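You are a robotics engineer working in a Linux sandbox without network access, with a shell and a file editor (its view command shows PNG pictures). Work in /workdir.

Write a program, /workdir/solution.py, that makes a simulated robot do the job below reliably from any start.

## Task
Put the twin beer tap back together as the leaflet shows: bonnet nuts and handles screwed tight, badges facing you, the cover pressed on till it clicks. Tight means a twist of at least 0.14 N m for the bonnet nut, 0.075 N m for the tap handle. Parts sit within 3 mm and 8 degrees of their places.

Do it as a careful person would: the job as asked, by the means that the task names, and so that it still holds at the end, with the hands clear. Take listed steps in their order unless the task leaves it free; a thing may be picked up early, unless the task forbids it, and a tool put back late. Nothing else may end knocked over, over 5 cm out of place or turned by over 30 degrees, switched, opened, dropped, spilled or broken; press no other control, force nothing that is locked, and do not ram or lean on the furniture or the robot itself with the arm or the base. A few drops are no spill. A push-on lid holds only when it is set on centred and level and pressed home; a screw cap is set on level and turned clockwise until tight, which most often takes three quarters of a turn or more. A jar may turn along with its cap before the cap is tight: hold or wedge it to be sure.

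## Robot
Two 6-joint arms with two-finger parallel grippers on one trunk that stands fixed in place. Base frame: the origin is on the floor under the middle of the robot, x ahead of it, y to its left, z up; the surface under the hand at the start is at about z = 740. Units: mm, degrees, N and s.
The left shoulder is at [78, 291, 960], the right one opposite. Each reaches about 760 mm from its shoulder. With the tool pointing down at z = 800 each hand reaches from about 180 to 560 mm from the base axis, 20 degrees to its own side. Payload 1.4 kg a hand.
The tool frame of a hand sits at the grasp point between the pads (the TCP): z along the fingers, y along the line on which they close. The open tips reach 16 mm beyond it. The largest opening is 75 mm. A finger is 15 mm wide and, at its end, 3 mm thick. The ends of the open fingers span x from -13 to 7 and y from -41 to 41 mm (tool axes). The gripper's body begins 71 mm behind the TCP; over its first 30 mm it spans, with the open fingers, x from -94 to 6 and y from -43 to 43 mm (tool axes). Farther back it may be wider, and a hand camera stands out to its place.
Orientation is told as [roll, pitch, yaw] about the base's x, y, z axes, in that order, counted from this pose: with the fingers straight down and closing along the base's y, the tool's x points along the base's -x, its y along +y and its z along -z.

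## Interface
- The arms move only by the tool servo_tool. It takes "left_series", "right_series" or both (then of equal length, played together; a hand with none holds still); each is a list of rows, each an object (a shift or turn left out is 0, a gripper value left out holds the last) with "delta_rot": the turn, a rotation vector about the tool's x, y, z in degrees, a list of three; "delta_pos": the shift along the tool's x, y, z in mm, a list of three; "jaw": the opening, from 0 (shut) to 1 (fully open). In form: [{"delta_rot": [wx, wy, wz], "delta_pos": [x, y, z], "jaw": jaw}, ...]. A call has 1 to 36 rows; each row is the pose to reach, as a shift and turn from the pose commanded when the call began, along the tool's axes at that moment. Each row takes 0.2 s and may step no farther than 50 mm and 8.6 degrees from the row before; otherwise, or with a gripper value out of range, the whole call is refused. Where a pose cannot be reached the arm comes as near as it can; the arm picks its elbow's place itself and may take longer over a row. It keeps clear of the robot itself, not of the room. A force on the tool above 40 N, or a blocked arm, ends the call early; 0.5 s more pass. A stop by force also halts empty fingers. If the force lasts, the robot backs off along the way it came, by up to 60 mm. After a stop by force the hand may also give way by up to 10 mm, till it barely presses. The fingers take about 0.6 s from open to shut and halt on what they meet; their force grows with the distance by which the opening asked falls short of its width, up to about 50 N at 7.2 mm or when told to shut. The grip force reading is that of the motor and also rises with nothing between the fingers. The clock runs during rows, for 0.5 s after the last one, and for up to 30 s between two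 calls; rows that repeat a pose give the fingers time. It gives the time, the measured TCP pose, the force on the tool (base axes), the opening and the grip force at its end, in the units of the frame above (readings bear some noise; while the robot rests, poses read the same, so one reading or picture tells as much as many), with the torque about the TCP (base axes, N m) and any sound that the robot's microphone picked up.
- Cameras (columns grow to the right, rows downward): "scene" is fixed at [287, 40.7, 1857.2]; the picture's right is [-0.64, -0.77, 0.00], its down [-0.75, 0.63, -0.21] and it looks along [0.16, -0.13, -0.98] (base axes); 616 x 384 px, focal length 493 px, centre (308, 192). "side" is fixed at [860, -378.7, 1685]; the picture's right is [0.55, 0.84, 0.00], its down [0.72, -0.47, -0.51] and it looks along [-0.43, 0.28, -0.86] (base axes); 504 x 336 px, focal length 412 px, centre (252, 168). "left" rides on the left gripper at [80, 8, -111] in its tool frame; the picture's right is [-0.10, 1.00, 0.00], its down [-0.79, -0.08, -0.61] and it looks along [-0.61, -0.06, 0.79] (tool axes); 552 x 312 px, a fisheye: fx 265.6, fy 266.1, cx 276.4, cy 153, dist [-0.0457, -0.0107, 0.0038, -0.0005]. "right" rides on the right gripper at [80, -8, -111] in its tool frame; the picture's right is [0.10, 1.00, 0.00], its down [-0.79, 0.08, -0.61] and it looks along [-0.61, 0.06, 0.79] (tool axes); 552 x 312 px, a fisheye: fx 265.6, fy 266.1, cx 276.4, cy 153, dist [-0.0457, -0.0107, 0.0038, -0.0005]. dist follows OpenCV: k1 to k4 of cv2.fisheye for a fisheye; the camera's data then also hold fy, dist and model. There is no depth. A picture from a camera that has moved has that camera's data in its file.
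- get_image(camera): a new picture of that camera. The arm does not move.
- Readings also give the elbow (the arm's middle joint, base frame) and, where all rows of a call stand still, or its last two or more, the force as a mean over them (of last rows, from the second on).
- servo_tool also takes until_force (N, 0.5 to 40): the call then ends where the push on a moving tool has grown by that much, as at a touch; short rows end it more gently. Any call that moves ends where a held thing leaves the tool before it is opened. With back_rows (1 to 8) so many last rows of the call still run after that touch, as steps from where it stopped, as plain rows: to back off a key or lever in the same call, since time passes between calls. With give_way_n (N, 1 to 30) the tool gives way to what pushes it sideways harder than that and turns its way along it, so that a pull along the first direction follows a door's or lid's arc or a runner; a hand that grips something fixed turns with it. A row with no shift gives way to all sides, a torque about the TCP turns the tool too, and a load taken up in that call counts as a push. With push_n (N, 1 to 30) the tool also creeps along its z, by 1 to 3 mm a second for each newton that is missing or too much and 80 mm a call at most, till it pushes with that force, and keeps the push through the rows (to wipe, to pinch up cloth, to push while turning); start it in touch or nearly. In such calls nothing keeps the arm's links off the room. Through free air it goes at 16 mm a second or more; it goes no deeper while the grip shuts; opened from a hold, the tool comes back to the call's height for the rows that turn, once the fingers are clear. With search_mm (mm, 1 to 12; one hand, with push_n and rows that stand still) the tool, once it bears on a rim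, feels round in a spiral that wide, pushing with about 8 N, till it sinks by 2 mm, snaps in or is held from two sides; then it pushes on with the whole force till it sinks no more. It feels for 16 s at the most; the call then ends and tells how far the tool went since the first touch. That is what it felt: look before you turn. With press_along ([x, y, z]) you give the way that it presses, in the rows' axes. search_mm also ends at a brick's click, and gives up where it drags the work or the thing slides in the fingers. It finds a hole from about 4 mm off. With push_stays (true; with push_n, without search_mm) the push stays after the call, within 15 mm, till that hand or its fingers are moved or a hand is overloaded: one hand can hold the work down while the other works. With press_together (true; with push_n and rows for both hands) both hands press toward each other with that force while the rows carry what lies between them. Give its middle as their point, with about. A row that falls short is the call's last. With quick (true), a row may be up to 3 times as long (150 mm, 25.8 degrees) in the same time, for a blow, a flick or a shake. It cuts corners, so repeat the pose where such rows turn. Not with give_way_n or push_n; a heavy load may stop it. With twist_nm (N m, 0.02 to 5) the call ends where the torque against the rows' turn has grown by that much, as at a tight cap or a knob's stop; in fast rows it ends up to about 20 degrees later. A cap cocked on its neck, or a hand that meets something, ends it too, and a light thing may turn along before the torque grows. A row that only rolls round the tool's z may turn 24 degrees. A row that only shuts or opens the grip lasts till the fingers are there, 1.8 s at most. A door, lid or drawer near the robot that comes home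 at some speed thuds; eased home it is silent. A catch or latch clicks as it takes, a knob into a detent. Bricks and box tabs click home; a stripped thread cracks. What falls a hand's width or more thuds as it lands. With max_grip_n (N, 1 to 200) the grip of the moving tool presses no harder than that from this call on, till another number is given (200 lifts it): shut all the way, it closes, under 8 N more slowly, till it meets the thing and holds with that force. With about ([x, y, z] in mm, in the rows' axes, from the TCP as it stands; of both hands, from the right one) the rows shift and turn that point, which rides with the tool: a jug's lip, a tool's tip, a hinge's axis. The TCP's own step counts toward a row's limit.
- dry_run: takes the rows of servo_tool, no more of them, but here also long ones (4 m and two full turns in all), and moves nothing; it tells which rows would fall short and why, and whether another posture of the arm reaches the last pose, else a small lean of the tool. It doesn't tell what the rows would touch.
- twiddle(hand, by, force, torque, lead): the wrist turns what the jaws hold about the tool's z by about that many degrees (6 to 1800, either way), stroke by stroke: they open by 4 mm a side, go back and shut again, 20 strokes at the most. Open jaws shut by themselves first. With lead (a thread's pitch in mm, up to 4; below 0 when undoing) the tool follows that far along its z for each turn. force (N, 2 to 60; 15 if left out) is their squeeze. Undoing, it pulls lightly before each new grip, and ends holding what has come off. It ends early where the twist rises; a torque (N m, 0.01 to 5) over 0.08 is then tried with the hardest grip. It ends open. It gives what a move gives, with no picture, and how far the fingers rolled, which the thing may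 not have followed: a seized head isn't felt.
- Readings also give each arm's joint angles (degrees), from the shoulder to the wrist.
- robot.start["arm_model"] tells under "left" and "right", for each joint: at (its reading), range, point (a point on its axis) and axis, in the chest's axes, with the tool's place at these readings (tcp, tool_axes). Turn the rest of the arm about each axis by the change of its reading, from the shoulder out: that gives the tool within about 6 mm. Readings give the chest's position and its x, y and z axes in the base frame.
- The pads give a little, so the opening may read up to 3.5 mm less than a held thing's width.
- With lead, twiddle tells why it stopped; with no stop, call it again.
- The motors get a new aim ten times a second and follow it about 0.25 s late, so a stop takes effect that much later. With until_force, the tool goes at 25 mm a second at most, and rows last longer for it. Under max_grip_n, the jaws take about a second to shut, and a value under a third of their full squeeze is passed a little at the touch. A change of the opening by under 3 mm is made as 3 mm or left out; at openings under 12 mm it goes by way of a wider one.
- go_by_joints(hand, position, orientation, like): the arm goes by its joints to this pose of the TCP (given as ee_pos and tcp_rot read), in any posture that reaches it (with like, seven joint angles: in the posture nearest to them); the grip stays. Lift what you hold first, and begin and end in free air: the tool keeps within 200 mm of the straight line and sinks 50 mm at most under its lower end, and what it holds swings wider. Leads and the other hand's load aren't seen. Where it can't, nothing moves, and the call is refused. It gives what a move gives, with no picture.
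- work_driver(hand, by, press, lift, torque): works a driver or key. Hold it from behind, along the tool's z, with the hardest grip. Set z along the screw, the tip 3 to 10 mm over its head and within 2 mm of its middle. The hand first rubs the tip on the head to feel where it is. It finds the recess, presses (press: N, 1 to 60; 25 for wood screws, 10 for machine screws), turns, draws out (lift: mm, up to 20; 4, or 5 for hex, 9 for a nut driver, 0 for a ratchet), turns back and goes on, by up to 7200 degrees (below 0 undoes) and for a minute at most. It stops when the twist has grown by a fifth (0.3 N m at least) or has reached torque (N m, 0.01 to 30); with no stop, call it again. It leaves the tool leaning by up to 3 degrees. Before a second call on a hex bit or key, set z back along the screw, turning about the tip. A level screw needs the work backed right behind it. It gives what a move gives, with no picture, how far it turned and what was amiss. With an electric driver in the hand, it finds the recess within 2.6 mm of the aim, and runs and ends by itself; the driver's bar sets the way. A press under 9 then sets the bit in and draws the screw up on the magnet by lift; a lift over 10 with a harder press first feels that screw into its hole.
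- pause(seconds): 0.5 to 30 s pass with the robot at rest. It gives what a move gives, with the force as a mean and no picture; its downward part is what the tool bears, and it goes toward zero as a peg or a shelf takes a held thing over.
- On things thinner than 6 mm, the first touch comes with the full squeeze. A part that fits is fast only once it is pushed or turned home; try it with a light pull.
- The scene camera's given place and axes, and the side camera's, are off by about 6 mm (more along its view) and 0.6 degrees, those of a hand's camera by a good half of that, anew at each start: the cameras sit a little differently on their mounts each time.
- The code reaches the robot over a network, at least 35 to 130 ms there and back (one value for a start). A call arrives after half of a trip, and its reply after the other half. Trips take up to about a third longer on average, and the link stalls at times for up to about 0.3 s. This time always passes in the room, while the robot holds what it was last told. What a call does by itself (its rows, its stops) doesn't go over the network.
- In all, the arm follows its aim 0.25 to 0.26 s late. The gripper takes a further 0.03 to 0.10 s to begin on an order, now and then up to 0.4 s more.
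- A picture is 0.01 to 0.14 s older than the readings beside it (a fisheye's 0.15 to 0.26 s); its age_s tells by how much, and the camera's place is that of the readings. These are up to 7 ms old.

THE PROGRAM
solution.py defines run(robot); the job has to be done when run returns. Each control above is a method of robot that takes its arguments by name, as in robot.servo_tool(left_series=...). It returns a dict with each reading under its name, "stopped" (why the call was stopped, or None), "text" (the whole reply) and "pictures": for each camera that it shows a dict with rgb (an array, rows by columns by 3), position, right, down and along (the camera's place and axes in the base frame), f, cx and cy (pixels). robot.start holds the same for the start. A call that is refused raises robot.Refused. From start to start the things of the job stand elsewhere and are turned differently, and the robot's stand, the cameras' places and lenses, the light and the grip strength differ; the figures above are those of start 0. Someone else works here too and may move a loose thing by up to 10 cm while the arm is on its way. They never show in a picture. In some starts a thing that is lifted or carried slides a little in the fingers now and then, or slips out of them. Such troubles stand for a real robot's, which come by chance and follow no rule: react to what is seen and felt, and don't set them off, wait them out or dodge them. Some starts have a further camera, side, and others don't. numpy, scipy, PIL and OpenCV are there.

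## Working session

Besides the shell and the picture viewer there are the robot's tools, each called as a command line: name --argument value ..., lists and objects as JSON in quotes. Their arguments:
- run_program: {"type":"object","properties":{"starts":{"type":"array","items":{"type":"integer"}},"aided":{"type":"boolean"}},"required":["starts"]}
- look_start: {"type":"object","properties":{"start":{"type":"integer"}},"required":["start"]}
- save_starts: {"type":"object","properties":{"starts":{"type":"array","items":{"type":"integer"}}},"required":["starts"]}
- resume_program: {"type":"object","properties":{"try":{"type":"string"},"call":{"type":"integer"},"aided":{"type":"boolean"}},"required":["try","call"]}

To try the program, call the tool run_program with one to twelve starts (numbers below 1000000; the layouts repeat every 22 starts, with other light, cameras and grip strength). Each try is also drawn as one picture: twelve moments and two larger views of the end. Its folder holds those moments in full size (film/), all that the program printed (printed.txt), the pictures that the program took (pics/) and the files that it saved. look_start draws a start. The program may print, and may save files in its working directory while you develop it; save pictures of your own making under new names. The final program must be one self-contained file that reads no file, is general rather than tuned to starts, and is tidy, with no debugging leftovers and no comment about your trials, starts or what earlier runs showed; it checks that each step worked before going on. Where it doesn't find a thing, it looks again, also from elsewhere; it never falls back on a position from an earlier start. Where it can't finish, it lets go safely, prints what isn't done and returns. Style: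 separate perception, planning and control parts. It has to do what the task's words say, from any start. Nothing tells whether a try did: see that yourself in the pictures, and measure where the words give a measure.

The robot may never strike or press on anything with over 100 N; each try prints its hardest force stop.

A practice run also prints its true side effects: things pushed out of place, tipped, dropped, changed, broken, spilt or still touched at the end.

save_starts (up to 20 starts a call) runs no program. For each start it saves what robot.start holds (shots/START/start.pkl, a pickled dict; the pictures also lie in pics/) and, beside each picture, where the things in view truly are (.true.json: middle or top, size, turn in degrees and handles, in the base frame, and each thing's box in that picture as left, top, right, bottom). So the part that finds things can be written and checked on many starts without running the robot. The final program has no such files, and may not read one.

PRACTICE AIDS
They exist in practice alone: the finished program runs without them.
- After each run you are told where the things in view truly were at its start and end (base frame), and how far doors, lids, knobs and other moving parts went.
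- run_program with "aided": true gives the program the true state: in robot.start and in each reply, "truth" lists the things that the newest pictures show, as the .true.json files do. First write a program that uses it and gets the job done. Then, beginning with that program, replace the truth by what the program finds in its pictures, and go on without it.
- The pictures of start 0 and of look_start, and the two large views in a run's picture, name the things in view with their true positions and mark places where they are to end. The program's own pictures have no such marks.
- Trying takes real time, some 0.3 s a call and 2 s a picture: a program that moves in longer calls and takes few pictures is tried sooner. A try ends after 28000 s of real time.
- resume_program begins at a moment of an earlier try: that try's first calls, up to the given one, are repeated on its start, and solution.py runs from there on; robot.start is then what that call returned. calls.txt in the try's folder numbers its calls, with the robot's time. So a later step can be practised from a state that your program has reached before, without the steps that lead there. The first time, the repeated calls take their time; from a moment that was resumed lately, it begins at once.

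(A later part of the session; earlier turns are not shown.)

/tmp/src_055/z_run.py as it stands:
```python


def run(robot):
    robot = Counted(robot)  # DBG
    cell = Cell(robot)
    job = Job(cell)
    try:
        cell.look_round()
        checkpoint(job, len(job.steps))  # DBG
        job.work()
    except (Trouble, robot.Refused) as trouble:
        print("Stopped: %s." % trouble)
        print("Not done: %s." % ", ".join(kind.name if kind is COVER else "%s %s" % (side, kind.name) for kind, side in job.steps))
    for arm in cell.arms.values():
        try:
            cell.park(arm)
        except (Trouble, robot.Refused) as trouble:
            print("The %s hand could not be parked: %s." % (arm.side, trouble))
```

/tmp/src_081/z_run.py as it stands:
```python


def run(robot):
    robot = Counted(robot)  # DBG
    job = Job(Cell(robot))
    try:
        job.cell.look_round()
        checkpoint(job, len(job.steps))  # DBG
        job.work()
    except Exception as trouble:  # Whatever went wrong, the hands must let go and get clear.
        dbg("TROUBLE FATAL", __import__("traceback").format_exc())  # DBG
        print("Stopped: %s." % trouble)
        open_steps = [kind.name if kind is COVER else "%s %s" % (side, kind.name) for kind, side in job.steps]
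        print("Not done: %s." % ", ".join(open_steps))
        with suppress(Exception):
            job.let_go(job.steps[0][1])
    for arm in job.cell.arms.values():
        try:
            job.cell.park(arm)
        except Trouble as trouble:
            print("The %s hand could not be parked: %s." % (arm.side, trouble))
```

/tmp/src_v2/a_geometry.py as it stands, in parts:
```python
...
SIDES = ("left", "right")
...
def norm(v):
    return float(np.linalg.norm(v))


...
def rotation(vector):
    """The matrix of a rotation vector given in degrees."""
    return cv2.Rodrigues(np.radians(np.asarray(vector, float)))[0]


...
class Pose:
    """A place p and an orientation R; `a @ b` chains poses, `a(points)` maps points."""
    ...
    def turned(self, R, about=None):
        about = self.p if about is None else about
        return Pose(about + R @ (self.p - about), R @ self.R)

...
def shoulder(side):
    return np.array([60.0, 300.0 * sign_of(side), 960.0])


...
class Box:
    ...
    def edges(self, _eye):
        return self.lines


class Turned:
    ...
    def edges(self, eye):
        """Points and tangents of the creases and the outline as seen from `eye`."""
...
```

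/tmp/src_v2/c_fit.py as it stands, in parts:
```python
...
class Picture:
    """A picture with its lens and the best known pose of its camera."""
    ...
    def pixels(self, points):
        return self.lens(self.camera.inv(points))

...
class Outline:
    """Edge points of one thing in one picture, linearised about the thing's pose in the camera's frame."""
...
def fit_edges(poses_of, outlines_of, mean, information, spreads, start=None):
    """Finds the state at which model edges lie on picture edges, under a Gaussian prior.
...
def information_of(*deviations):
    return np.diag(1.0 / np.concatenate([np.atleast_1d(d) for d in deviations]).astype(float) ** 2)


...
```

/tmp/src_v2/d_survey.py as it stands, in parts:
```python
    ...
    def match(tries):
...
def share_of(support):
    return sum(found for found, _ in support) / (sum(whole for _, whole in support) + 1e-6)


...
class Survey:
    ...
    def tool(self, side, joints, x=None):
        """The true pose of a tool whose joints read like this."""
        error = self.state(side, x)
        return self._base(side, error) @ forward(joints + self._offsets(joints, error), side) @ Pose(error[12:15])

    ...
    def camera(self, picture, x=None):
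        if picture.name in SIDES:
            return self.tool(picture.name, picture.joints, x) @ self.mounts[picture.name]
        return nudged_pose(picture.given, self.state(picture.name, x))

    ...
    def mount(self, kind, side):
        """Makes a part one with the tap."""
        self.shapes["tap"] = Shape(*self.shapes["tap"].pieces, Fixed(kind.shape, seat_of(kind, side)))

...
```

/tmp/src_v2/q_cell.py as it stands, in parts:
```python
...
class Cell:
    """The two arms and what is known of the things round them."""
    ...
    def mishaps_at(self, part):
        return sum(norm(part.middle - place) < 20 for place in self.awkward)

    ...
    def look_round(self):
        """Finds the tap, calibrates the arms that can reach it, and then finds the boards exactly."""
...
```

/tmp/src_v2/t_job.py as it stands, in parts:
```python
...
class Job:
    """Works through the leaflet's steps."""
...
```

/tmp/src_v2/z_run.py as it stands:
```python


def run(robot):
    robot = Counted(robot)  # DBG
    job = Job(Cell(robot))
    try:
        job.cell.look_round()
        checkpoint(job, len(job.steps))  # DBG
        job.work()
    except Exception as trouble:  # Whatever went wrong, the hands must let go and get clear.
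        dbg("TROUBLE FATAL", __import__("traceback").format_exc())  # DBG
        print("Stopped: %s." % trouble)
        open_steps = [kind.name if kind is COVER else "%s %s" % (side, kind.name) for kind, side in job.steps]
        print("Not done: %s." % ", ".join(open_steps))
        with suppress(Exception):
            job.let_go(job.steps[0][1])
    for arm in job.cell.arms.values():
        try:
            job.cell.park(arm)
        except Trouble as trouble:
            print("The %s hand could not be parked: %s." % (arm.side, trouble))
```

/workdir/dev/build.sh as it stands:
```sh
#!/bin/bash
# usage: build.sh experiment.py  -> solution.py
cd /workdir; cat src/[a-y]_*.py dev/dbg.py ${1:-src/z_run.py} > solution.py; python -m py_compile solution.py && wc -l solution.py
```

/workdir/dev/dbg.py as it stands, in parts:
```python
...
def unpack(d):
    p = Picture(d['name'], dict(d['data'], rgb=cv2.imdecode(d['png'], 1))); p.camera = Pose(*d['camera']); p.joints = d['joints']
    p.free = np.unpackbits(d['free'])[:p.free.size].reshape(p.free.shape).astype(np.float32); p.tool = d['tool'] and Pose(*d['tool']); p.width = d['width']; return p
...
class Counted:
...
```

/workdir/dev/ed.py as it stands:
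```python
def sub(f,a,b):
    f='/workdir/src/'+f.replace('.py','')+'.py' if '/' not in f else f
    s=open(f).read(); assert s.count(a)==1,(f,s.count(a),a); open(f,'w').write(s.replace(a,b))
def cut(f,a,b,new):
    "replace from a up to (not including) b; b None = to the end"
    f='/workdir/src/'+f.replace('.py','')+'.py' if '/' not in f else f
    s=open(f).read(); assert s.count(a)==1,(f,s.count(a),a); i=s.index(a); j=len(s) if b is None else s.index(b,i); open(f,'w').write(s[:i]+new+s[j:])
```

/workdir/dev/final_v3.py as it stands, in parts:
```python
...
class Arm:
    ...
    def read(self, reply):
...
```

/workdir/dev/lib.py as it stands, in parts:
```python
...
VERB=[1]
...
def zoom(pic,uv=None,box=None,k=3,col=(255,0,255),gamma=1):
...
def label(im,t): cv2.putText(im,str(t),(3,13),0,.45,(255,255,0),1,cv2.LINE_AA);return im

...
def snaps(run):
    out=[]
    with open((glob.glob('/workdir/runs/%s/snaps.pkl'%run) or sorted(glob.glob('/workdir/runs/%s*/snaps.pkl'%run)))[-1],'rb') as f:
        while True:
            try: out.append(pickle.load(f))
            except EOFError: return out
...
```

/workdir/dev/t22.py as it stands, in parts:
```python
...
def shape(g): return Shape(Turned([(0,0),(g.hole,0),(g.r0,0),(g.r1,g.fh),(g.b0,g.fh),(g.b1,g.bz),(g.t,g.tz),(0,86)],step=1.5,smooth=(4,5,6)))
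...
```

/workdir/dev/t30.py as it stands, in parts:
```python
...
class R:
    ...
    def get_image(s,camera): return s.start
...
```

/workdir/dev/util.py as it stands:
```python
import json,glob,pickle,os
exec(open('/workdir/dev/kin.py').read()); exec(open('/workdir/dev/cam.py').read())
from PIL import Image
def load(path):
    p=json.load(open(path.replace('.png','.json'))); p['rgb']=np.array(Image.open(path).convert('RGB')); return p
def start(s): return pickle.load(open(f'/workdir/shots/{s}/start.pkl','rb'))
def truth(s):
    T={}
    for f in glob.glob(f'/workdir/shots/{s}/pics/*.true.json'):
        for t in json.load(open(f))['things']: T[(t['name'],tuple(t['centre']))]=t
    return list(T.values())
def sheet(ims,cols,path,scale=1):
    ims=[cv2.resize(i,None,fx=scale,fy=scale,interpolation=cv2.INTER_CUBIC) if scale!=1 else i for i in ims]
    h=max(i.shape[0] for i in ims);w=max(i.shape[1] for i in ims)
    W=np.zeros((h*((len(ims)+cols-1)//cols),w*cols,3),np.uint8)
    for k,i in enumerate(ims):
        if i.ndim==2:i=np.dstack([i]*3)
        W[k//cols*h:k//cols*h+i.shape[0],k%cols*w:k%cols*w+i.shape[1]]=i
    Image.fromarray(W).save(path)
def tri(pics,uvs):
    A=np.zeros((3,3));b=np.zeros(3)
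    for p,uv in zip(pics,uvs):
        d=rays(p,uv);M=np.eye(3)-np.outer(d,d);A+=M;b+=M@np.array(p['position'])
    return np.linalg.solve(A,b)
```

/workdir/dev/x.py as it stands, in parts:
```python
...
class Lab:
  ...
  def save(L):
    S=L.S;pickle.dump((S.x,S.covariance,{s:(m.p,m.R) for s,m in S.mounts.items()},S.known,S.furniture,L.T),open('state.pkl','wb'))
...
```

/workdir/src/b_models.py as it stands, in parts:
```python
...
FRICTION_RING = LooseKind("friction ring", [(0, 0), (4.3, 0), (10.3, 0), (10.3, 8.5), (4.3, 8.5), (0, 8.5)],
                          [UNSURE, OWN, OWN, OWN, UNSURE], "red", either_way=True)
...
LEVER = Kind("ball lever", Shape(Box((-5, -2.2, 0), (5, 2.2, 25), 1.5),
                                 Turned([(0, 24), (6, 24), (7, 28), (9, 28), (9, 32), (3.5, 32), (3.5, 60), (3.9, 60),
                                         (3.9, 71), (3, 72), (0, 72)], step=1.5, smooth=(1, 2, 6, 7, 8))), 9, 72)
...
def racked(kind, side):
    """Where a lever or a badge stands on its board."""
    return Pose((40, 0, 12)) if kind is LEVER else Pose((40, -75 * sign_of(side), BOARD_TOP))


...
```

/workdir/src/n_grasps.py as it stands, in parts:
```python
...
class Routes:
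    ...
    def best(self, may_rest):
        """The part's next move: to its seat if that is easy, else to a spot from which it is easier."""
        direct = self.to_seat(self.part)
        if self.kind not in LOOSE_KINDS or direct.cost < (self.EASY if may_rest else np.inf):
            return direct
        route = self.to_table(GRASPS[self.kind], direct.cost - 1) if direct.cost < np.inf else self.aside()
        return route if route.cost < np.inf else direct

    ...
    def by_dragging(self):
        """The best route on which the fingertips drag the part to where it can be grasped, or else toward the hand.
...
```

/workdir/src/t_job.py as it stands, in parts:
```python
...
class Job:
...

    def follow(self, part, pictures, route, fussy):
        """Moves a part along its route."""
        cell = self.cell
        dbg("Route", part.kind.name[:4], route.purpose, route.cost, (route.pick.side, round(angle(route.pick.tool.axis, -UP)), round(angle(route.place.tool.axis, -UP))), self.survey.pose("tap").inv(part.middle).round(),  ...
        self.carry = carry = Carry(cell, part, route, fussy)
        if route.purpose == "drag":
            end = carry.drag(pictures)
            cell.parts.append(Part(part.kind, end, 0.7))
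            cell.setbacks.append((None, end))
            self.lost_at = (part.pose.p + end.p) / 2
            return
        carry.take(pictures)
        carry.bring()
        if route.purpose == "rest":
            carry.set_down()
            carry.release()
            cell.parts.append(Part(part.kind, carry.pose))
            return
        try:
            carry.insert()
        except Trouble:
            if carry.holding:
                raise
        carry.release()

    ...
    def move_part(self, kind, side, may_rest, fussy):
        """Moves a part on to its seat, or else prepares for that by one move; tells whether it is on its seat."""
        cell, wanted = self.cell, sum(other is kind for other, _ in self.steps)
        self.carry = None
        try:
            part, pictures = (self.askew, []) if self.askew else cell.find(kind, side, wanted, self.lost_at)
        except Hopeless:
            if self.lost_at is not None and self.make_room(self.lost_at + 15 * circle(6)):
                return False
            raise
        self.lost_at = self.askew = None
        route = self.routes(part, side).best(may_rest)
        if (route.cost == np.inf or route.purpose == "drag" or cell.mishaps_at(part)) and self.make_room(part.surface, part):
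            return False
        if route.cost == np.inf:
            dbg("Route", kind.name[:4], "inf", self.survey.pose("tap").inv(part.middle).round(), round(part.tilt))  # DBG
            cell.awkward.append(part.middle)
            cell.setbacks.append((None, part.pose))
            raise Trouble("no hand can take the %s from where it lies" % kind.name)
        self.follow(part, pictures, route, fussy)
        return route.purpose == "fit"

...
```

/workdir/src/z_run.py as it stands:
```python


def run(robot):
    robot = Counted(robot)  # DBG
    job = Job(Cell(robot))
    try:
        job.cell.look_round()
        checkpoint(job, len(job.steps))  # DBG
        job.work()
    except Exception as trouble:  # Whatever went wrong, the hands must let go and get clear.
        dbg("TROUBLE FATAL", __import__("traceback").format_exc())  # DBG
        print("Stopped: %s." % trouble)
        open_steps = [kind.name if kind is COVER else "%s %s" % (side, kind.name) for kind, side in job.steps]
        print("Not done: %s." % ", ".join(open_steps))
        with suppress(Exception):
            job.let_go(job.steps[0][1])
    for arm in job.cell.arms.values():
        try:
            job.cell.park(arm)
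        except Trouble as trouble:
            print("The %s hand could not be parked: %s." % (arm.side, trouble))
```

View /workdir/v/a.png

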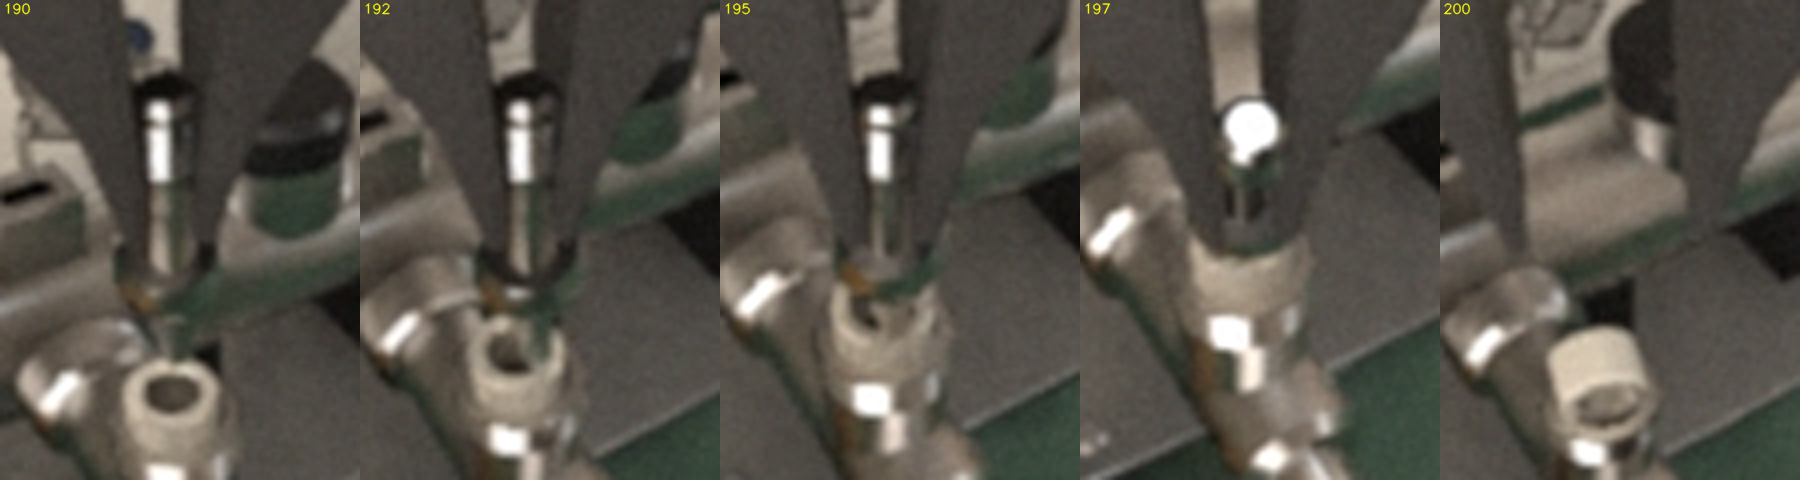

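```bash
cd /workdir/dev; sed -n 365,395p ../src/d_survey.py | grep -v "# DBG$"; sed -n 310,319p ../src/d_survey.py; cat > t43.py <<'EOF'
from lib import *
VERB[0]=0
D={d['no']:d for d in snaps('108_start158')};d=D[32];ref=unpack(d['pic']);seen=Pose(*d['seen'])
ims=[]
def fit(p,start,dev):
    def pose_at(x): return start@Pose((0,0,52))@Pose(x[:3],rotation(x[3:]))@Pose((0,0,-52))
    poses_of=lambda x:[pose_at(x)]
    def outlines_of(x,poses):
        pts,tg=LEVER.shape.edges(poses[0],np.zeros(3));return [Outline(p,pts,tg,poses[0])]
    prior=information_of(dev);pr=poses_of,outlines_of,np.zeros(6)
    x,_,s=fit_edges(*pr,prior,(2,1.4,1,.8));return x,share_of(s),pose_at(x)
tool_y=ref.camera.R.T@ref.tool.R[:,1]
for n in (186,190,192,195,197):
    p=Picture('left',load('/workdir/runs/107_start158/pics/%03d_left.png'%n));p.camera=Pose();p.free=ref.free
    out=[]
    for a in range(-40,41,8):
        st=seen.turned(rotation(a*tool_y),seen((0,0,52)))
        x,s,P=fit(p,st,[1,1,1,1.5,1.5,3]);out.append((s,a,P))
    print(n,' '.join('%d:%.2f'%(a,s) for s,a,_ in out))
    s,a,P=max(out,key=first)
    ims.append(label(zoom(p,p.pixels(P(LEVER.shape.edges(P,np.zeros(3))[0])),(231,57,321,177),k=4)[::-1,::-1].copy(),'%d %d %.2f'%(n,a,s)))
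sheet(ims,5,'/workdir/v/a.png')
EOF
rm -f ../v/a.png; ./py t43.py; cat > t44.py <<'EOF'
import glob,re,numpy as np
R=[]
for f in sorted(glob.glob('/workdir/runs/*/log.txt'))[-260:]:
    L=[l for l in open(f) if re.match(r'T \d+ ball l',l)]
    held=[]
    for l in L:
        m=re.match(r'T \d+ ball l (.) fit ([\d.]+) off \[(.*?)\] tilt (\d+)',l)
        o=[float(v) for v in m[3].split(',')]
        if m[1]=='H': held.append((float(m[2]),o,int(m[4])))
        elif held:
            if abs(held[-1][1][2])<8: R.append((f.split('/')[-2],held[-1][0],np.median([h[0] for h in held[:-1]]),np.hypot(*held[-1][1][:2]),held[-1][2],len(held),float(m[2]),int(m[4])))
            held=[]
A=np.array([r[1:] for r in R]);np.set_printoptions(suppress=True,precision=2,linewidth=200)
print(len(A));print(np.percentile(np.c_[A,A[:,0]-A[:,1]],[0,1,3,10,50,90,97,99,100],axis=0))
for r in sorted(R,key=lambda r:r[1]-r[2])[:10]:print(r)
for r in sorted(R,key=lambda r:-r[3])[:6]:print(r)
EOF
./py t44.py
```

```text
        values, information, support = fit_edges(*problem, prior, (3.0, 2.0, 1.5, 1.2), search_edges(*problem, covariance))
        if share_of(support) > least_fit:
            self._update(active, values, 0.98 * prior + 0.02 * information)
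        return share_of(support) > least_fit

    def _fit(self, picture, names, others=()):
        """The states that bear on the picture, their best values and information, and each thing's support."""
        active, problem, covariance = self._problem([picture], names, others)
        doubt = edge_doubt(*problem, covariance)
        if doubt is None:
            return None, {}
        start = search_edges(*problem, covariance) if doubt > 3 else None
        values, information, support = fit_edges(*problem, np.linalg.inv(covariance), (3, 2, 1.4, 1, 0.8), start)
        return (active, values, information), dict(zip(names, support))

    def improve(self, picture, names=("tap",), others=()):
        """Fits these things to a picture, in which the solids `others` may hide them; gives each one's fit."""
        if picture.name in SIDES:
            self.moved(picture.name, picture.joints)
        estimate, support = self._fit(picture, names, others)
        fits = {name: found / whole for name, (found, whole) in support.items() if whole > 5}
        good = [name for name in names if fits.get(name, 1) >= 0.4]
        if len(good) < len(names):
            return {**fits, **(self.improve(picture, good, others) if good else {})}
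        if estimate:
            self._update(*estimate)
            self.place(picture)
        return fits

    def hand_over(self, hand):
        """From now on the followed part rides with this hand, or stays where it is if that is None."""
        def relative(x):
            return self.frame(hand, x).inv @ self.pose("part", x)

        pose, change = relative(self.x), np.eye(len(self.x))
        change[self.SLOTS["part"]] = self._slopes(lambda x: twist_between(pose, relative(x)))[1]
        self.covariance = change @ self.covariance @ change.T
        self.part_pose, self.holder, self.x[self.SLOTS["part"]] = pose, hand, 0

186 -40:0.00 -32:0.00 -24:0.00 -16:0.49 -8:0.47 0:0.52 8:0.49 16:0.41 24:0.31 32:0.39 40:0.39
190 -40:0.00 -32:0.00 -24:0.00 -16:0.43 -8:0.46 0:0.44 8:0.43 16:0.41 24:0.38 32:0.40 40:0.38
192 -40:0.00 -32:0.00 -24:0.00 -16:0.57 -8:0.51 0:0.57 8:0.55 16:0.48 24:0.47 32:0.37 40:0.38
195 -40:0.00 -32:0.00 -24:0.00 -16:0.46 -8:0.56 0:0.40 8:0.38 16:0.41 24:0.40 32:0.41 40:0.36
197 -40:0.00 -32:0.00 -24:0.00 -16:0.29 -8:0.22 0:0.51 8:0.51 16:0.45 24:0.43 32:0.43 40:0.32
334
[[ 0.39  0.46  0.    0.    5.    0.32  0.   -0.17]
 [ 0.42  0.48  0.22  0.    5.    0.47  0.33 -0.13]
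 [ 0.44  0.5   0.36  0.    5.    0.51  1.   -0.12]
 [ 0.47  0.53  0.63  0.    5.    0.54  1.   -0.09]
 [ 0.54  0.57  1.52  0.    6.    0.6   2.   -0.03]
 [ 0.61  0.61  2.99  1.    6.    0.64  4.    0.02]
 [ 0.63  0.63  7.92  3.02  7.01  0.67  5.    0.05]
 [ 0.65  0.65 13.04 13.67 12.01  0.69 10.67  0.07]
 [ 0.67  0.67 18.22 17.   21.    0.7  17.    0.08]]
('080_start85', 0.39, np.float64(0.56), np.float64(2.080865204668481), 0, 6, 0.55, 2)
('065_start22', 0.41, np.float64(0.555), np.float64(1.886796226411321), 1, 5, 0.58, 3)
('065_start28', 0.46, np.float64(0.6), np.float64(2.1), 1, 6, 0.64, 3)
('100_start129', 0.46, np.float64(0.59), np.float64(2.420743687382041), 1, 6, 0.6, 4)
('060_start7', 0.41, np.float64(0.535), np.float64(8.832326986700616), 3, 7, 0.55, 3)
('086_start96', 0.47, np.float64(0.595), np.float64(1.8384776310850235), 1, 5, 0.62, 2)
('077_start72', 0.45, np.float64(0.575), np.float64(1.3892443989449803), 0, 7, 0.61, 3)
('103_start144', 0.44, np.float64(0.565), np.float64(0.8544003745317531), 0, 5, 0.65, 4)
('068_start41', 0.51, np.float64(0.63), np.float64(2.420743687382041), 1, 6, 0.65, 3)
('072_start50', 0.48, np.float64(0.6), np.float64(1.972308292331602), 1, 6, 0.61, 3)
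('056_start12', 0.52, np.float64(0.53), np.float64(18.222239159883728), 15, 6, 0.6, 11)
('056_start18', 0.51, np.float64(0.49), np.float64(14.612323566086264), 14, 5, 0.53, 16)
('076_start62', 0.63, np.float64(0.58), np.float64(14.41700384962146), 16, 6, 0.58, 17)
('090_start117', 0.52, np.float64(0.55), np.float64(13.223085872821065), 13, 6, 0.53, 10)
('065_start33', 0.63, np.float64(0.57), np.float64(12.660568707605517), 11, 6, 0.57, 10)
('066_start31', 0.57, np.float64(0.5), np.float64(11.360017605620161), 17, 5, 0.52, 12)
```

View /workdir/v/a.png

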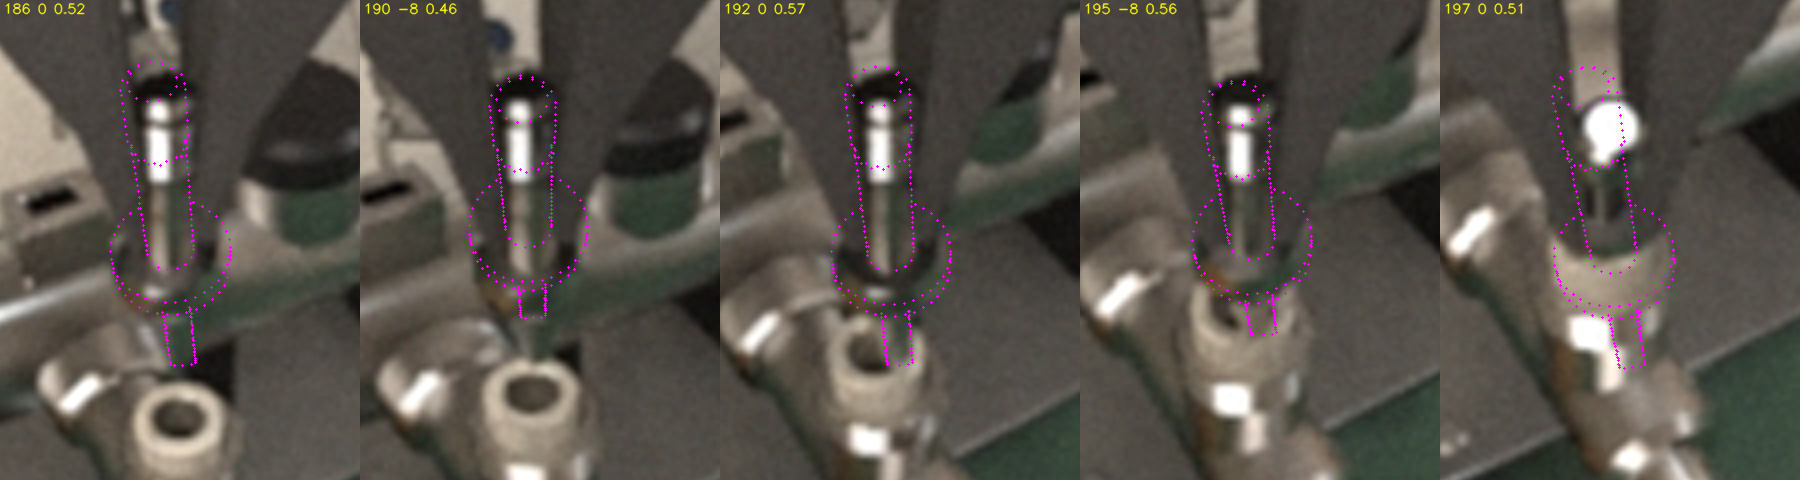

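```bash
cd /workdir; cat > solution.py <<'EOF'
def run(robot):
    print(robot.start["text"][:1500])
    for c in ("scene", "side", "right"):
        robot.get_image(camera=c)
    print(robot.pause(seconds=1.0)["text"][:900])
EOF
```

```text
(no output)
```

resume_program --try "107_start161" --call 369

```text
start 161: the program ran to its end; ended at 541 s after 4 calls; force stops 3, the hardest at 40 N; side effects: none; picture: runs/109_start161/film.png
truly, at the start (base frame, mm): seat ring middle [303.0, 132.0, 746.0], turned 115.0 degrees; ball lever middle [523.0, 123.0, 788.0], turned -96.0 degrees; friction ring middle [716.0, 6.0, 744.0], turned 164.0 degrees; beer badge middle [514.0, 49.0, 783.0], turned -96.0 degrees; seat ring middle [325.0, -523.0, 746.0], turned -125.0 degrees; ball lever middle [537.0, -425.0, 788.0], turned -90.0 degrees; friction ring middle [618.0, -358.0, 744.0], turned 148.0 degrees; water badge middle [537.0, -350.0, 783.0], turned -90.0 degrees; bonnet nut middle [509.0, 185.0, 767.0], turned -128.0 degrees; tap handle middle [629.0, 82.0, 751.0], turned 76.0 degrees; bonnet nut middle [681.0, -534.0, 757.0], turned -133.0 degrees; tap handle middle [371.0, -435.0, 751.0], turned 30.0 degrees; manifold cover middle [454.0, -194.0, 747.0], turned 18.0 degrees; parts board middle [497.0, -425.0, 759.0], turned -90.0 degrees; parts board middle [483.0, 128.0, 759.0], turned -96.0 degrees
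truly, at the end (base frame, mm): seat ring middle [507.0, -90.0, 839.0], turned 90.0 degrees; ball lever middle [508.0, -90.0, 855.0], turned -89.0 degrees; friction ring middle [641.0, 34.0, 744.0], turned 164.0 degrees; beer badge middle [514.0, 49.0, 783.0], turned -96.0 degrees; ball lever middle [507.0, -230.0, 855.0], turned -93.0 degrees; friction ring middle [508.0, -90.0, 858.0], turned 159.0 degrees; water badge middle [537.0, -350.0, 783.0], turned -90.0 degrees; bonnet nut middle [509.0, 185.0, 767.0], turned -128.0 degrees; tap handle middle [629.0, 82.0, 751.0], turned 76.0 degrees; bonnet nut middle [681.0, -534.0, 757.0], turned -133.0 degrees; tap handle middle [371.0, -435.0, 751.0], turned 30.0 degrees; manifold cover middle [582.0, -160.0, 843.0], turned 1.0 degrees; parts board middle [483.0, 128.0, 759.0], turned -96.0 degrees; leaflet middle [799.0, -257.0, 873.0], turned -102.0 degrees
time: 538.7
left_ee_pos: [243.9, 288.5, 1007.7]
left_tcp_rot: [0.4, -0.5, 0.2]
left_ft_force: [-0.5, -0.8, 0.1]
left_ft_torque: [0.03, 0.0, 0.0]
left_grip_width: 12.2
left_finger_force: 0.0
left_joint angles: [3.2, -9.7, 0.0, 107.1, 82.2, 90.5, 3.4]
left_elbow: [35.1, 301.2, 1220.0]
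right_ee_pos: [623.1, 39.4, 772.9]
right_tcp_rot: [3.9, -41.5, 15.4]
right_ft_force: [8.7, 5.7, -3.1]
right_ft_torque: [-0.03, 0.08, 0.01]
right_grip_width: 34.6
right_finger_force: 0.1
right_joint angles: [32.1, 80.5, 0.0, 28.2, 30.2, 97.1, 12.5]
right_elbow: [297.8, -151.3, 1004.0]
right joints allow a turn about the tool's z of: [100.0, -130.0]
chest position: [0.0, 0.1, 960.0]
chest axes: [[1.0, 0.0, 0.0], [0.0, 1.0, 0.0], [0.0, 0.0, 1.0]]
stops so far: 3, the hardest at 40 N
stopped in row 3 (right hand): the force on the tool passed its limit at 40 N (the readings are from after the stop); the commanded pose is now the measured one
time: 540.6
left_ee_pos: [243.9, 288.5, 1007.7]
left_tcp_rot: [0.4, -0.5, 0.2]
left_ft_force: [0.2, 0.3, 0.3]
left_mean force: [0.24, -0.27, 0.05]
left_ft_torque: [0.04, -0.01, 0.01]
left_grip_width: 12.2
left_finger_force: 0.1
left_joint angles: [3.2, -9.7, 0.0, 107.1, 82.2, 90.5, 3.4]
left_elbow: [35.1, 301.2, 1220.0]
right_ee_pos: [626.3, 41.2, 780.6]
right_tcp_rot: [4.3, -42.5, 15.1]
right_ft_force: [2.5, 1.1, 0.8]
right_mean force: [2.82, 1.62, 0.26]
right_ft_torque: [0.03, -0.01, -0.03]
right_grip_width: 34.6
right_finger_force: 0.0
right_joint angles: [32.0, 80.1, 0.0, 27.7, 30.0, 97.1, 12.5]
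right_elbow: [296.9, -151.0, 1005.0]
chest position: [0.0, 0.1, 960.0]
chest axes: [[1.0, 0.0, 0.0], [0.0, 1.0, 0.0], [0.0, 0.0, 1.0]]
stops so far: 3, the hardest at 40 N
```

```bash
cd /workdir; cp dev/final_v3.py solution.py; ls runs/109_start161/pics | tail -8; rm -f v/a.png; dev/py - <<'EOF'
import glob,numpy as np,cv2
from PIL import Image
fs=sorted(glob.glob('/workdir/runs/109_start161/pics/*.png'))
a=np.array(Image.open([f for f in fs if 'scene' in f][-1]).convert('RGB'));b=np.array(Image.open([f for f in fs if 'side' in f][-1]).convert('RGB'))
a=cv2.resize(a[50:230,180:450],(810,540),interpolation=cv2.INTER_CUBIC);b=cv2.resize(b,(810,540),interpolation=cv2.INTER_CUBIC)
Image.fromarray(np.hstack([a,b])).save('/workdir/v/a.png')
EOF
grep -n "def joint_room" -A4 src/a_geometry.py; grep -n "LIMITS\|LOW\|HIGH" src/a_geometry.py | head; grep -n "def joint_room" -A4 src/d_survey.py; sed -n 34,36p src/q_cell.py; cat > dev/t45.py <<'EOF'
from lib import *
import re
# force stops in all logs, with the elbow angle
n=0
for f in sorted(glob.glob('/workdir/runs/*/log.txt'))[-200:]:
    L=open(f).read().split('\n');out=[]
    for i,l in enumerate(L):
        if 'passed its limit' in l:
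            m=re.match(r'  send (.) (\d+) to \[(.*?)\]',l);p=np.array([float(v) for v in m[3].split(',')]);s='left' if m[1]=='l' else 'right'
            step=[x for x in L[:i] if x.startswith('STEP')][-1:] 
            out.append('%s d%d z%d'%(step[0][5:9] if step else '',norm(p-shoulder(s)),p[2]))
    if out: print(f.split('/')[-2],len(out),out[:6])
EOF
cd dev; ./py t45.py
```

```text
412_scene.json
412_scene.png
413_side.json
413_side.png
414_right.json
414_right.png
189:def joint_room(q):
190-    """Degrees left to the nearest joint limit."""
191-    return float(min((q - JOINT_LOW).min(), (JOINT_HIGH - q).min()))
192-
193-
132:JOINT_LOW = np.array([-148.0, -88.0, 20.0, -88.0, 2.0, -118.0])
133:JOINT_HIGH = np.array([173.0, 118.0, 175.0, 88.0, 178.0, 118.0])
191:    return float(min((q - JOINT_LOW).min(), (JOINT_HIGH - q).min()))
169:    def joint_room(self, side, joints):
170-        """Degrees left to the nearest limit of the readings, or to the true stop of the wrist's pitch."""
171-        return min(joint_room(joints), self.WRIST_STOP - abs((joints + self._offsets(joints, self.state(side)))[3]))
172-
173-    def camera(self, picture, x=None):
    def mishaps_at(self, part):
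        return sum(norm(part.middle - place) < 20 for place in self.awkward)

055_start18 1 ['bonn d451 z862']
056_start16 7 ['bonn d504 z907', 'bonn d506 z908', 'bonn d515 z909', 'bonn d515 z899', 'bonn d501 z908', 'bonn d502 z906']
056_start5 42 ['bonn d472 z896', 'bonn d472 z895', 'bonn d473 z894', 'bonn d472 z895', 'bonn d474 z894', 'bonn d472 z895']
060_start1 1 ['hand d506 z771']
066_start27 2 ['ball d364 z834', 'ball d365 z830']
066_start29 2 ['fric d693 z762', 'fric d685 z768']
068_start38 1 ['hand d411 z970']
075_start54 1 ['seat d532 z804']
075_start57 1 ['bonn d490 z861']
086_start95 1 ['bonn d666 z773']
088_start104 1 ['hand d413 z970']
088_start113 1 ['bonn d430 z768']
088_start115 1 ['fric d623 z799']
100_start138 1 ['bonn d524 z857']
104_start152 1 ['cove d453 z769']
```

View /workdir/v/a.png

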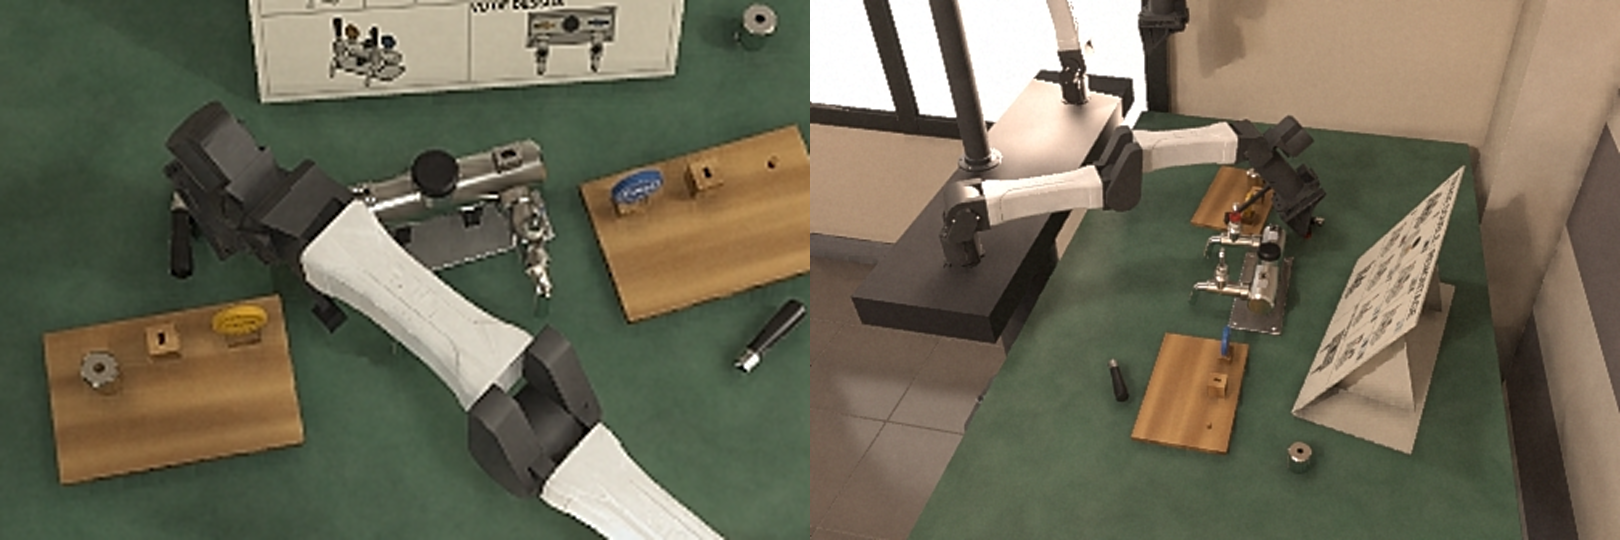

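```bash
cd /workdir; cat > /tmp/e.py <<'EOF'
from ed import *
sub('t_job','''        route = self.routes(part, side).best(may_rest)
        if (route.cost''','''        route = self.choose_route(part, side, may_rest)
        if (route.cost''')
sub('t_job','''    def follow(self, part, pictures, route, fussy):''','''    def choose_route(self, part, side, may_rest):
        """The part's best route; but where two tries to take it have failed, the third is to drag it elsewhere."""
        routes = self.routes(part, side)
        if not part.guided and self.cell.mishaps_at(part) % 3 == 2 and (drag := routes.by_dragging()).cost < np.inf:
            self.cell.awkward.append(part.middle)
            return drag
        return routes.best(may_rest)

    def follow(self, part, pictures, route, fussy):''')
EOF
dev/py /tmp/e.py; sed -n 13,20p src/q_cell.py; sed -n 80,85p src/q_cell.py; cat > dev/x_res.py <<'EOT'


def run(robot):
    robot = Counted(robot)
    J = Job(Cell(robot))
    C = J.cell
    C.look_round()
    while J.steps[0] != (FRICTION_RING, "right"):
        step = J.steps.pop(0)
        C.survey.mount(*step)
        if step in C.racked:
            C.parts.remove(C.racked[step])
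    J.fit(*J.steps[0])
EOT
dev/build.sh dev/x_res.py
```

```text
    def __init__(self, robot):
        self.robot, self.survey = robot, Survey()
        self.arms = {side: Arm(robot, side, self.survey) for side in SIDES}
        self.fixed_cameras = [name for name in robot.start.get("pictures", ["scene"]) if name not in SIDES]
        self.racked = {(kind, side): Part(kind, Pose(), 0.0, guided=True) for side in SIDES for kind in (LEVER, BADGE)}
        self.parts = list(self.racked.values())
        self.usable, self.pictures, self.awkward, self.doubtful, self.setbacks = [], [], [], [], []

    def stock_boards(self):
        """Puts the levers and badges where their boards are now."""
        for (kind, side), part in self.racked.items():
            if side + " board" in self.survey.known:
                part.pose, part.match = self.survey.pose(side + " board") @ racked(kind, side), 1.0

3132 solution.py
```

resume_program --try "107_start161" --call 372

```text
start 161: the program crashed; ended at 546 s after 4 calls; force stops 2, the hardest at 48 N; side effects: none; picture: runs/110_start161/film.png
truly, at the start (base frame, mm): seat ring middle [303.0, 132.0, 746.0], turned 115.0 degrees; ball lever middle [523.0, 123.0, 788.0], turned -96.0 degrees; friction ring middle [716.0, 6.0, 744.0], turned 164.0 degrees; beer badge middle [514.0, 49.0, 783.0], turned -96.0 degrees; seat ring middle [325.0, -523.0, 746.0], turned -125.0 degrees; ball lever middle [537.0, -425.0, 788.0], turned -90.0 degrees; friction ring middle [618.0, -358.0, 744.0], turned 148.0 degrees; water badge middle [537.0, -350.0, 783.0], turned -90.0 degrees; bonnet nut middle [509.0, 185.0, 767.0], turned -128.0 degrees; tap handle middle [629.0, 82.0, 751.0], turned 76.0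 degrees; bonnet nut middle [681.0, -534.0, 757.0], turned -133.0 degrees; tap handle middle [371.0, -435.0, 751.0], turned 30.0 degrees; manifold cover middle [454.0, -194.0, 747.0], turned 18.0 degrees; parts board middle [497.0, -425.0, 759.0], turned -90.0 degrees; parts board middle [483.0, 128.0, 759.0], turned -96.0 degrees
truly, at the end (base frame, mm): seat ring middle [507.0, -90.0, 839.0], turned 90.0 degrees; ball lever middle [508.0, -90.0, 855.0], turned -89.0 degrees; friction ring middle [641.0, 34.0, 744.0], turned 164.0 degrees; beer badge middle [514.0, 49.0, 783.0], turned -96.0 degrees; seat ring middle [507.0, -231.0, 839.0], turned -61.0 degrees; ball lever middle [507.0, -230.0, 855.0], turned -93.0 degrees; friction ring middle [508.0, -90.0, 858.0], turned 159.0 degrees; water badge middle [537.0, -350.0, 783.0], turned -90.0 degrees; bonnet nut middle [509.0, 185.0, 767.0], turned -128.0 degrees; tap handle middle [629.0, 82.0, 751.0], turned 76.0 degrees; bonnet nut middle [681.0, -534.0, 757.0], turned -133.0 degrees; tap handle middle [371.0, -435.0, 751.0], turned 30.0 degrees; manifold cover middle [582.0, -160.0, 843.0], turned 1.0 degrees; parts board middle [497.0, -425.0, 759.0], turned -90.0 degrees; parts board middle [483.0, 128.0, 759.0], turned -96.0 degrees
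Traceback (most recent call last):
  File "solution.py", line 3126, in run
    C.look_round()
    ~~~~~~~~~~~~^^
  File "solution.py", line 2319, in look_round
    self.find_tap()
    ~~~~~~~~~~~~~^^
  File "solution.py", line 2285, in find_tap
    if any(self.survey.find_tap(pictures, fixed) for pictures in (fixed[:1], self.pictures)):
       ~~~^^^^^^^^^^^^^^^^^^^^^^^^^^^^^^^^^^^^^^^^^^^^^^^^^^^^^^^^^^^^^^^^^^^^^^^^^^^^^^^^^^
  File "solution.py", line 2285, in <genexpr>
    if any(self.survey.find_tap(pictures, fixed) for pictures in (fixed[:1], self.pictures)):
           ~~~~~~~~~~~~~~~~~~~~^^^^^^^^^^^^^^^^^
  File "solution.py", line 989, in find_tap
    for tap, match in itertools.islice(places_on_table(pictures, TAP_LOOK, np.arange(-90, 91, 10)), 4):
                      ~~~~~~~~~~~~~~~~^^^^^^^^^^^^^^^^^^^^^^^^^^^^^^^^^^^^^^^^^^^^^^^^^^^^^^^^^^^^^^^^
  File "solution.py", line 808, in places_on_table
    rough = np.concatenate([match(part) for part in np.array_split(places, len(yaws))])
                            ~~~~~^^^^^^
  File "solution.py", line 803, in match
    total = total + weight * (votes / np.maximum(seen, 1)).mean(1)
                             ~~~~~~~~~~~~~~~~~~~~~~~~~~~~~~~~~~^^^
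numpy.exceptions.AxisError: axis 1 is out of bounds for array of dimension 0
```

```bash
cd /workdir; cat > /tmp/e.py <<'EOF'
from ed import *
sub('q_cell','''[name for name in robot.start.get("pictures", ["scene"]) if name not in SIDES]''','''["scene", "side"] if "side" in robot.start.get("pictures", ()) else ["scene"]''')
EOF
dev/py /tmp/e.py; dev/build.sh dev/x_res.py
```

```text
3132 solution.py
```

resume_program --try "107_start161" --call 372

```text
start 161: the program ran to its end; ended at 858 s after 235 calls; force stops 5, the hardest at 81 N; side effects: none; picture: runs/111_start161/film.png
truly, at the start (base frame, mm): seat ring middle [303.0, 132.0, 746.0], turned 115.0 degrees; ball lever middle [523.0, 123.0, 788.0], turned -96.0 degrees; friction ring middle [716.0, 6.0, 744.0], turned 164.0 degrees; beer badge middle [514.0, 49.0, 783.0], turned -96.0 degrees; seat ring middle [325.0, -523.0, 746.0], turned -125.0 degrees; ball lever middle [537.0, -425.0, 788.0], turned -90.0 degrees; friction ring middle [618.0, -358.0, 744.0], turned 148.0 degrees; water badge middle [537.0, -350.0, 783.0], turned -90.0 degrees; bonnet nut middle [509.0, 185.0, 767.0], turned -128.0 degrees; tap handle middle [629.0, 82.0, 751.0], turned 76.0 degrees; bonnet nut middle [681.0, -534.0, 757.0], turned -133.0 degrees; tap handle middle [371.0, -435.0, 751.0], turned 30.0 degrees; manifold cover middle [454.0, -194.0, 747.0], turned 18.0 degrees; parts board middle [497.0, -425.0, 759.0], turned -90.0 degrees; parts board middle [483.0, 128.0, 759.0], turned -96.0 degrees
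truly, at the end (base frame, mm): seat ring middle [507.0, -90.0, 839.0], turned 90.0 degrees; ball lever middle [508.0, -90.0, 855.0], turned -89.0 degrees; friction ring middle [508.0, -231.0, 858.0], turned 11.0 degrees; beer badge middle [514.0, 49.0, 783.0], turned -96.0 degrees; seat ring middle [507.0, -231.0, 839.0], turned -61.0 degrees; ball lever middle [508.0, -231.0, 855.0], turned -91.0 degrees; friction ring middle [508.0, -90.0, 858.0], turned 159.0 degrees; water badge middle [537.0, -350.0, 783.0], turned -90.0 degrees; bonnet nut middle [509.0, 185.0, 767.0], turned -128.0 degrees; tap handle middle [629.0, 82.0, 751.0], turned 76.0 degrees; bonnet nut middle [681.0, -534.0, 757.0], turned -133.0 degrees; tap handle middle [371.0, -435.0, 751.0], turned 30.0 degrees; manifold cover middle [582.0, -160.0, 843.0], turned 1.0 degrees; parts board middle [497.0, -425.0, 759.0], turned -90.0 degrees; leaflet middle [799.0, -257.0, 873.0], turned -102.0 degrees; parts board middle [483.0, 128.0, 759.0], turned -96.0 degrees
```

```bash
cd /workdir; grep -v "^improve\|^slide\|^stock\|^measure" runs/111_start161/log.txt | awk '/inspect fri/{f=1} f' | sed 's/stops so far: \([0-9]*\), the hardest at \([0-9]*\) N/#\1:\2/; s/(the readings.*//; s/T \[[^]]*\]//' | grep -n "TROUBLE\|Route\|inspect\|stopped\|^T \|gripped" | cut -c1-250 | head -50
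```

```text
1:inspect friction ring [641.8, 34.4, 744.25] 0.23 0.88
2:Route fric fit 1.75 ('right', 40, 40) [59.0, 193.0, 4.0] 0
7:T 1 fricti - fit 0.86 off [132.1, 270.7, -113.7] tilt 1 F [-8, -4, 0]
8:  send r 3 to [593.2, 10.6, 701.0] err [-43.2, -21.1, -78.8] [-5.5, 11.9, 0.1] F [-13.9, -7.2, 11.6]  w 34.9 0.0  #5:81 / stopped in row 3 (right hand): the force on the tool passed its limit at 81 N 
9:TROUBLE friction ring right the right hand cannot reach that far
10:  send r 31 to [585.9, 4.9, 726.7] err [343.9, 305.1, -272.9] [7.2, -27.7, 15.7] F [1.4, 0.2, -4.0]  w 34.9 0.1  #6:81 / stopped in row 4 (right hand): the force on the tool passed its limit at 40 N 
11:  send r 18 to [558.7, -137.9, 964.9] err [316.7, 158.4, -37.8] [4.8, -23.1, 9.0] F [-3.8, -1.9, -4.2]  w 34.9 0.1  #7:81 / stopped in row 18 (right hand): the arm was blocked; the commanded pose is now the measured one
45:TROUBLE friction ring right the right hand was stopped on its way
54:inspect friction ring [643.91, 30.13, 744.23] 0.32 0.87
55:Route fric fit 2.29 ('right', 40, 40) [60.0, 193.0, 4.0] 0
62:T 2 fricti - fit 0.86 off [132.2, 268.2, -113.8] tilt 0 F [-4, -3, 0]
66:T 3 fricti - fit 0.85 off [131.7, 268.4, -113.9] tilt 0 F [9, 6, -2]
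70:gripped 0.0 20.6
72:  send r 5 to [628.5, 26.9, 789.0] err [-8.1, -5.1, -18.4] [-1.6, 2.1, 0.2] F [-6.2, -3.7, -5.0]  w 34.9 0.2  #8:81 / stopped in row 5 (right hand): the force on the tool passed its limit at 40 N 
73:TROUBLE friction ring right the fingers missed the friction ring
82:inspect friction ring [666.49, 33.82, 744.2] 0.68 0.8
83:Route fric rest 4.99 ('left', 46, 45) [81.0, 199.0, 4.0] 1
89:T 4 fricti - fit 0.86 off [381.1, 35.6, 0.1] tilt 1 F [6, -2, -2]
92:T 5 fricti - fit 0.80 off [380.8, 35.7, 0.3] tilt 1 F [-6, 2, 1]
97:gripped 19.5 20.6
99:T 6 fricti H fit 0.68 off [378.3, 36.1, 39.9] tilt 1 F [2, -1, -2]
101:T 7 fricti H fit 0.76 off [3.1, 2.3, 35.5] tilt 1 F [2, -1, -1]
103:T 8 fricti H fit 0.80 off [-0.3, 0.4, 6.1] tilt 0 F [0, 0, 3]
110:inspect friction ring [285.27, -0.48, 744.24] 0.48 0.89
111:Route fric fit 0.73 ('right', 10, 10) [-300.0, 161.0, 4.0] 0
114:T 9 fricti - fit 0.83 off [-225.7, 231.3, -113.9] tilt 1 F [3, 4, -2]
116:T 10 fricti - fit 0.83 off [-225.4, 231.3, -113.9] tilt 1 F [-1, 0, 3]
122:gripped 19.8 20.6
124:T 11 fricti H fit 0.77 off [-224.8, 232.9, -70.9] tilt 2 F [-1, -1, -3]
126:T 12 fricti H fit 0.77 off [-0.9, -2.4, 51.9] tilt 1 F [-7, -2, -2]
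129:T 13 fricti H fit 0.78 off [-1.8, -0.3, 39.5] tilt 1 F [3, 1, 2]
132:T 14 fricti H fit 0.78 off [-1.1, 1.2, 39.0] tilt 0 F [3, 0, 0]
134:T 15 fricti H fit 0.78 off [0.2, 1.2, 40.2] tilt 0 F [0, 0, -2]
136:T 16 fricti H fit 0.79 off [1.8, 1.7, 37.6] tilt 1 F [-7, -1, 0]
140:T 17 fricti H fit 0.78 off [-0.9, 1.0, 41.4] tilt 0 F [5, 1, 2]
142:T 18 fricti H fit 0.78 off [0.0, 1.2, 41.6] tilt 0 F [-8, -2, -1]
145:T 19 fricti H fit 0.78 off [0.1, 0.4, 40.0] tilt 0 F [5, 1, 1]
147:T 20 fricti H fit 0.77 off [0.6, -0.5, 32.0] tilt 0 F [4, 1, 1]
150:T 21 fricti H fit 0.72 off [0.9, -0.9, 1.0] tilt 0 F [-2, 0, -1]
153:T 22 fricti - fit 0.70 off [0.7, -1.0, 1.5] tilt 2 F [-3, 0, -1]
```

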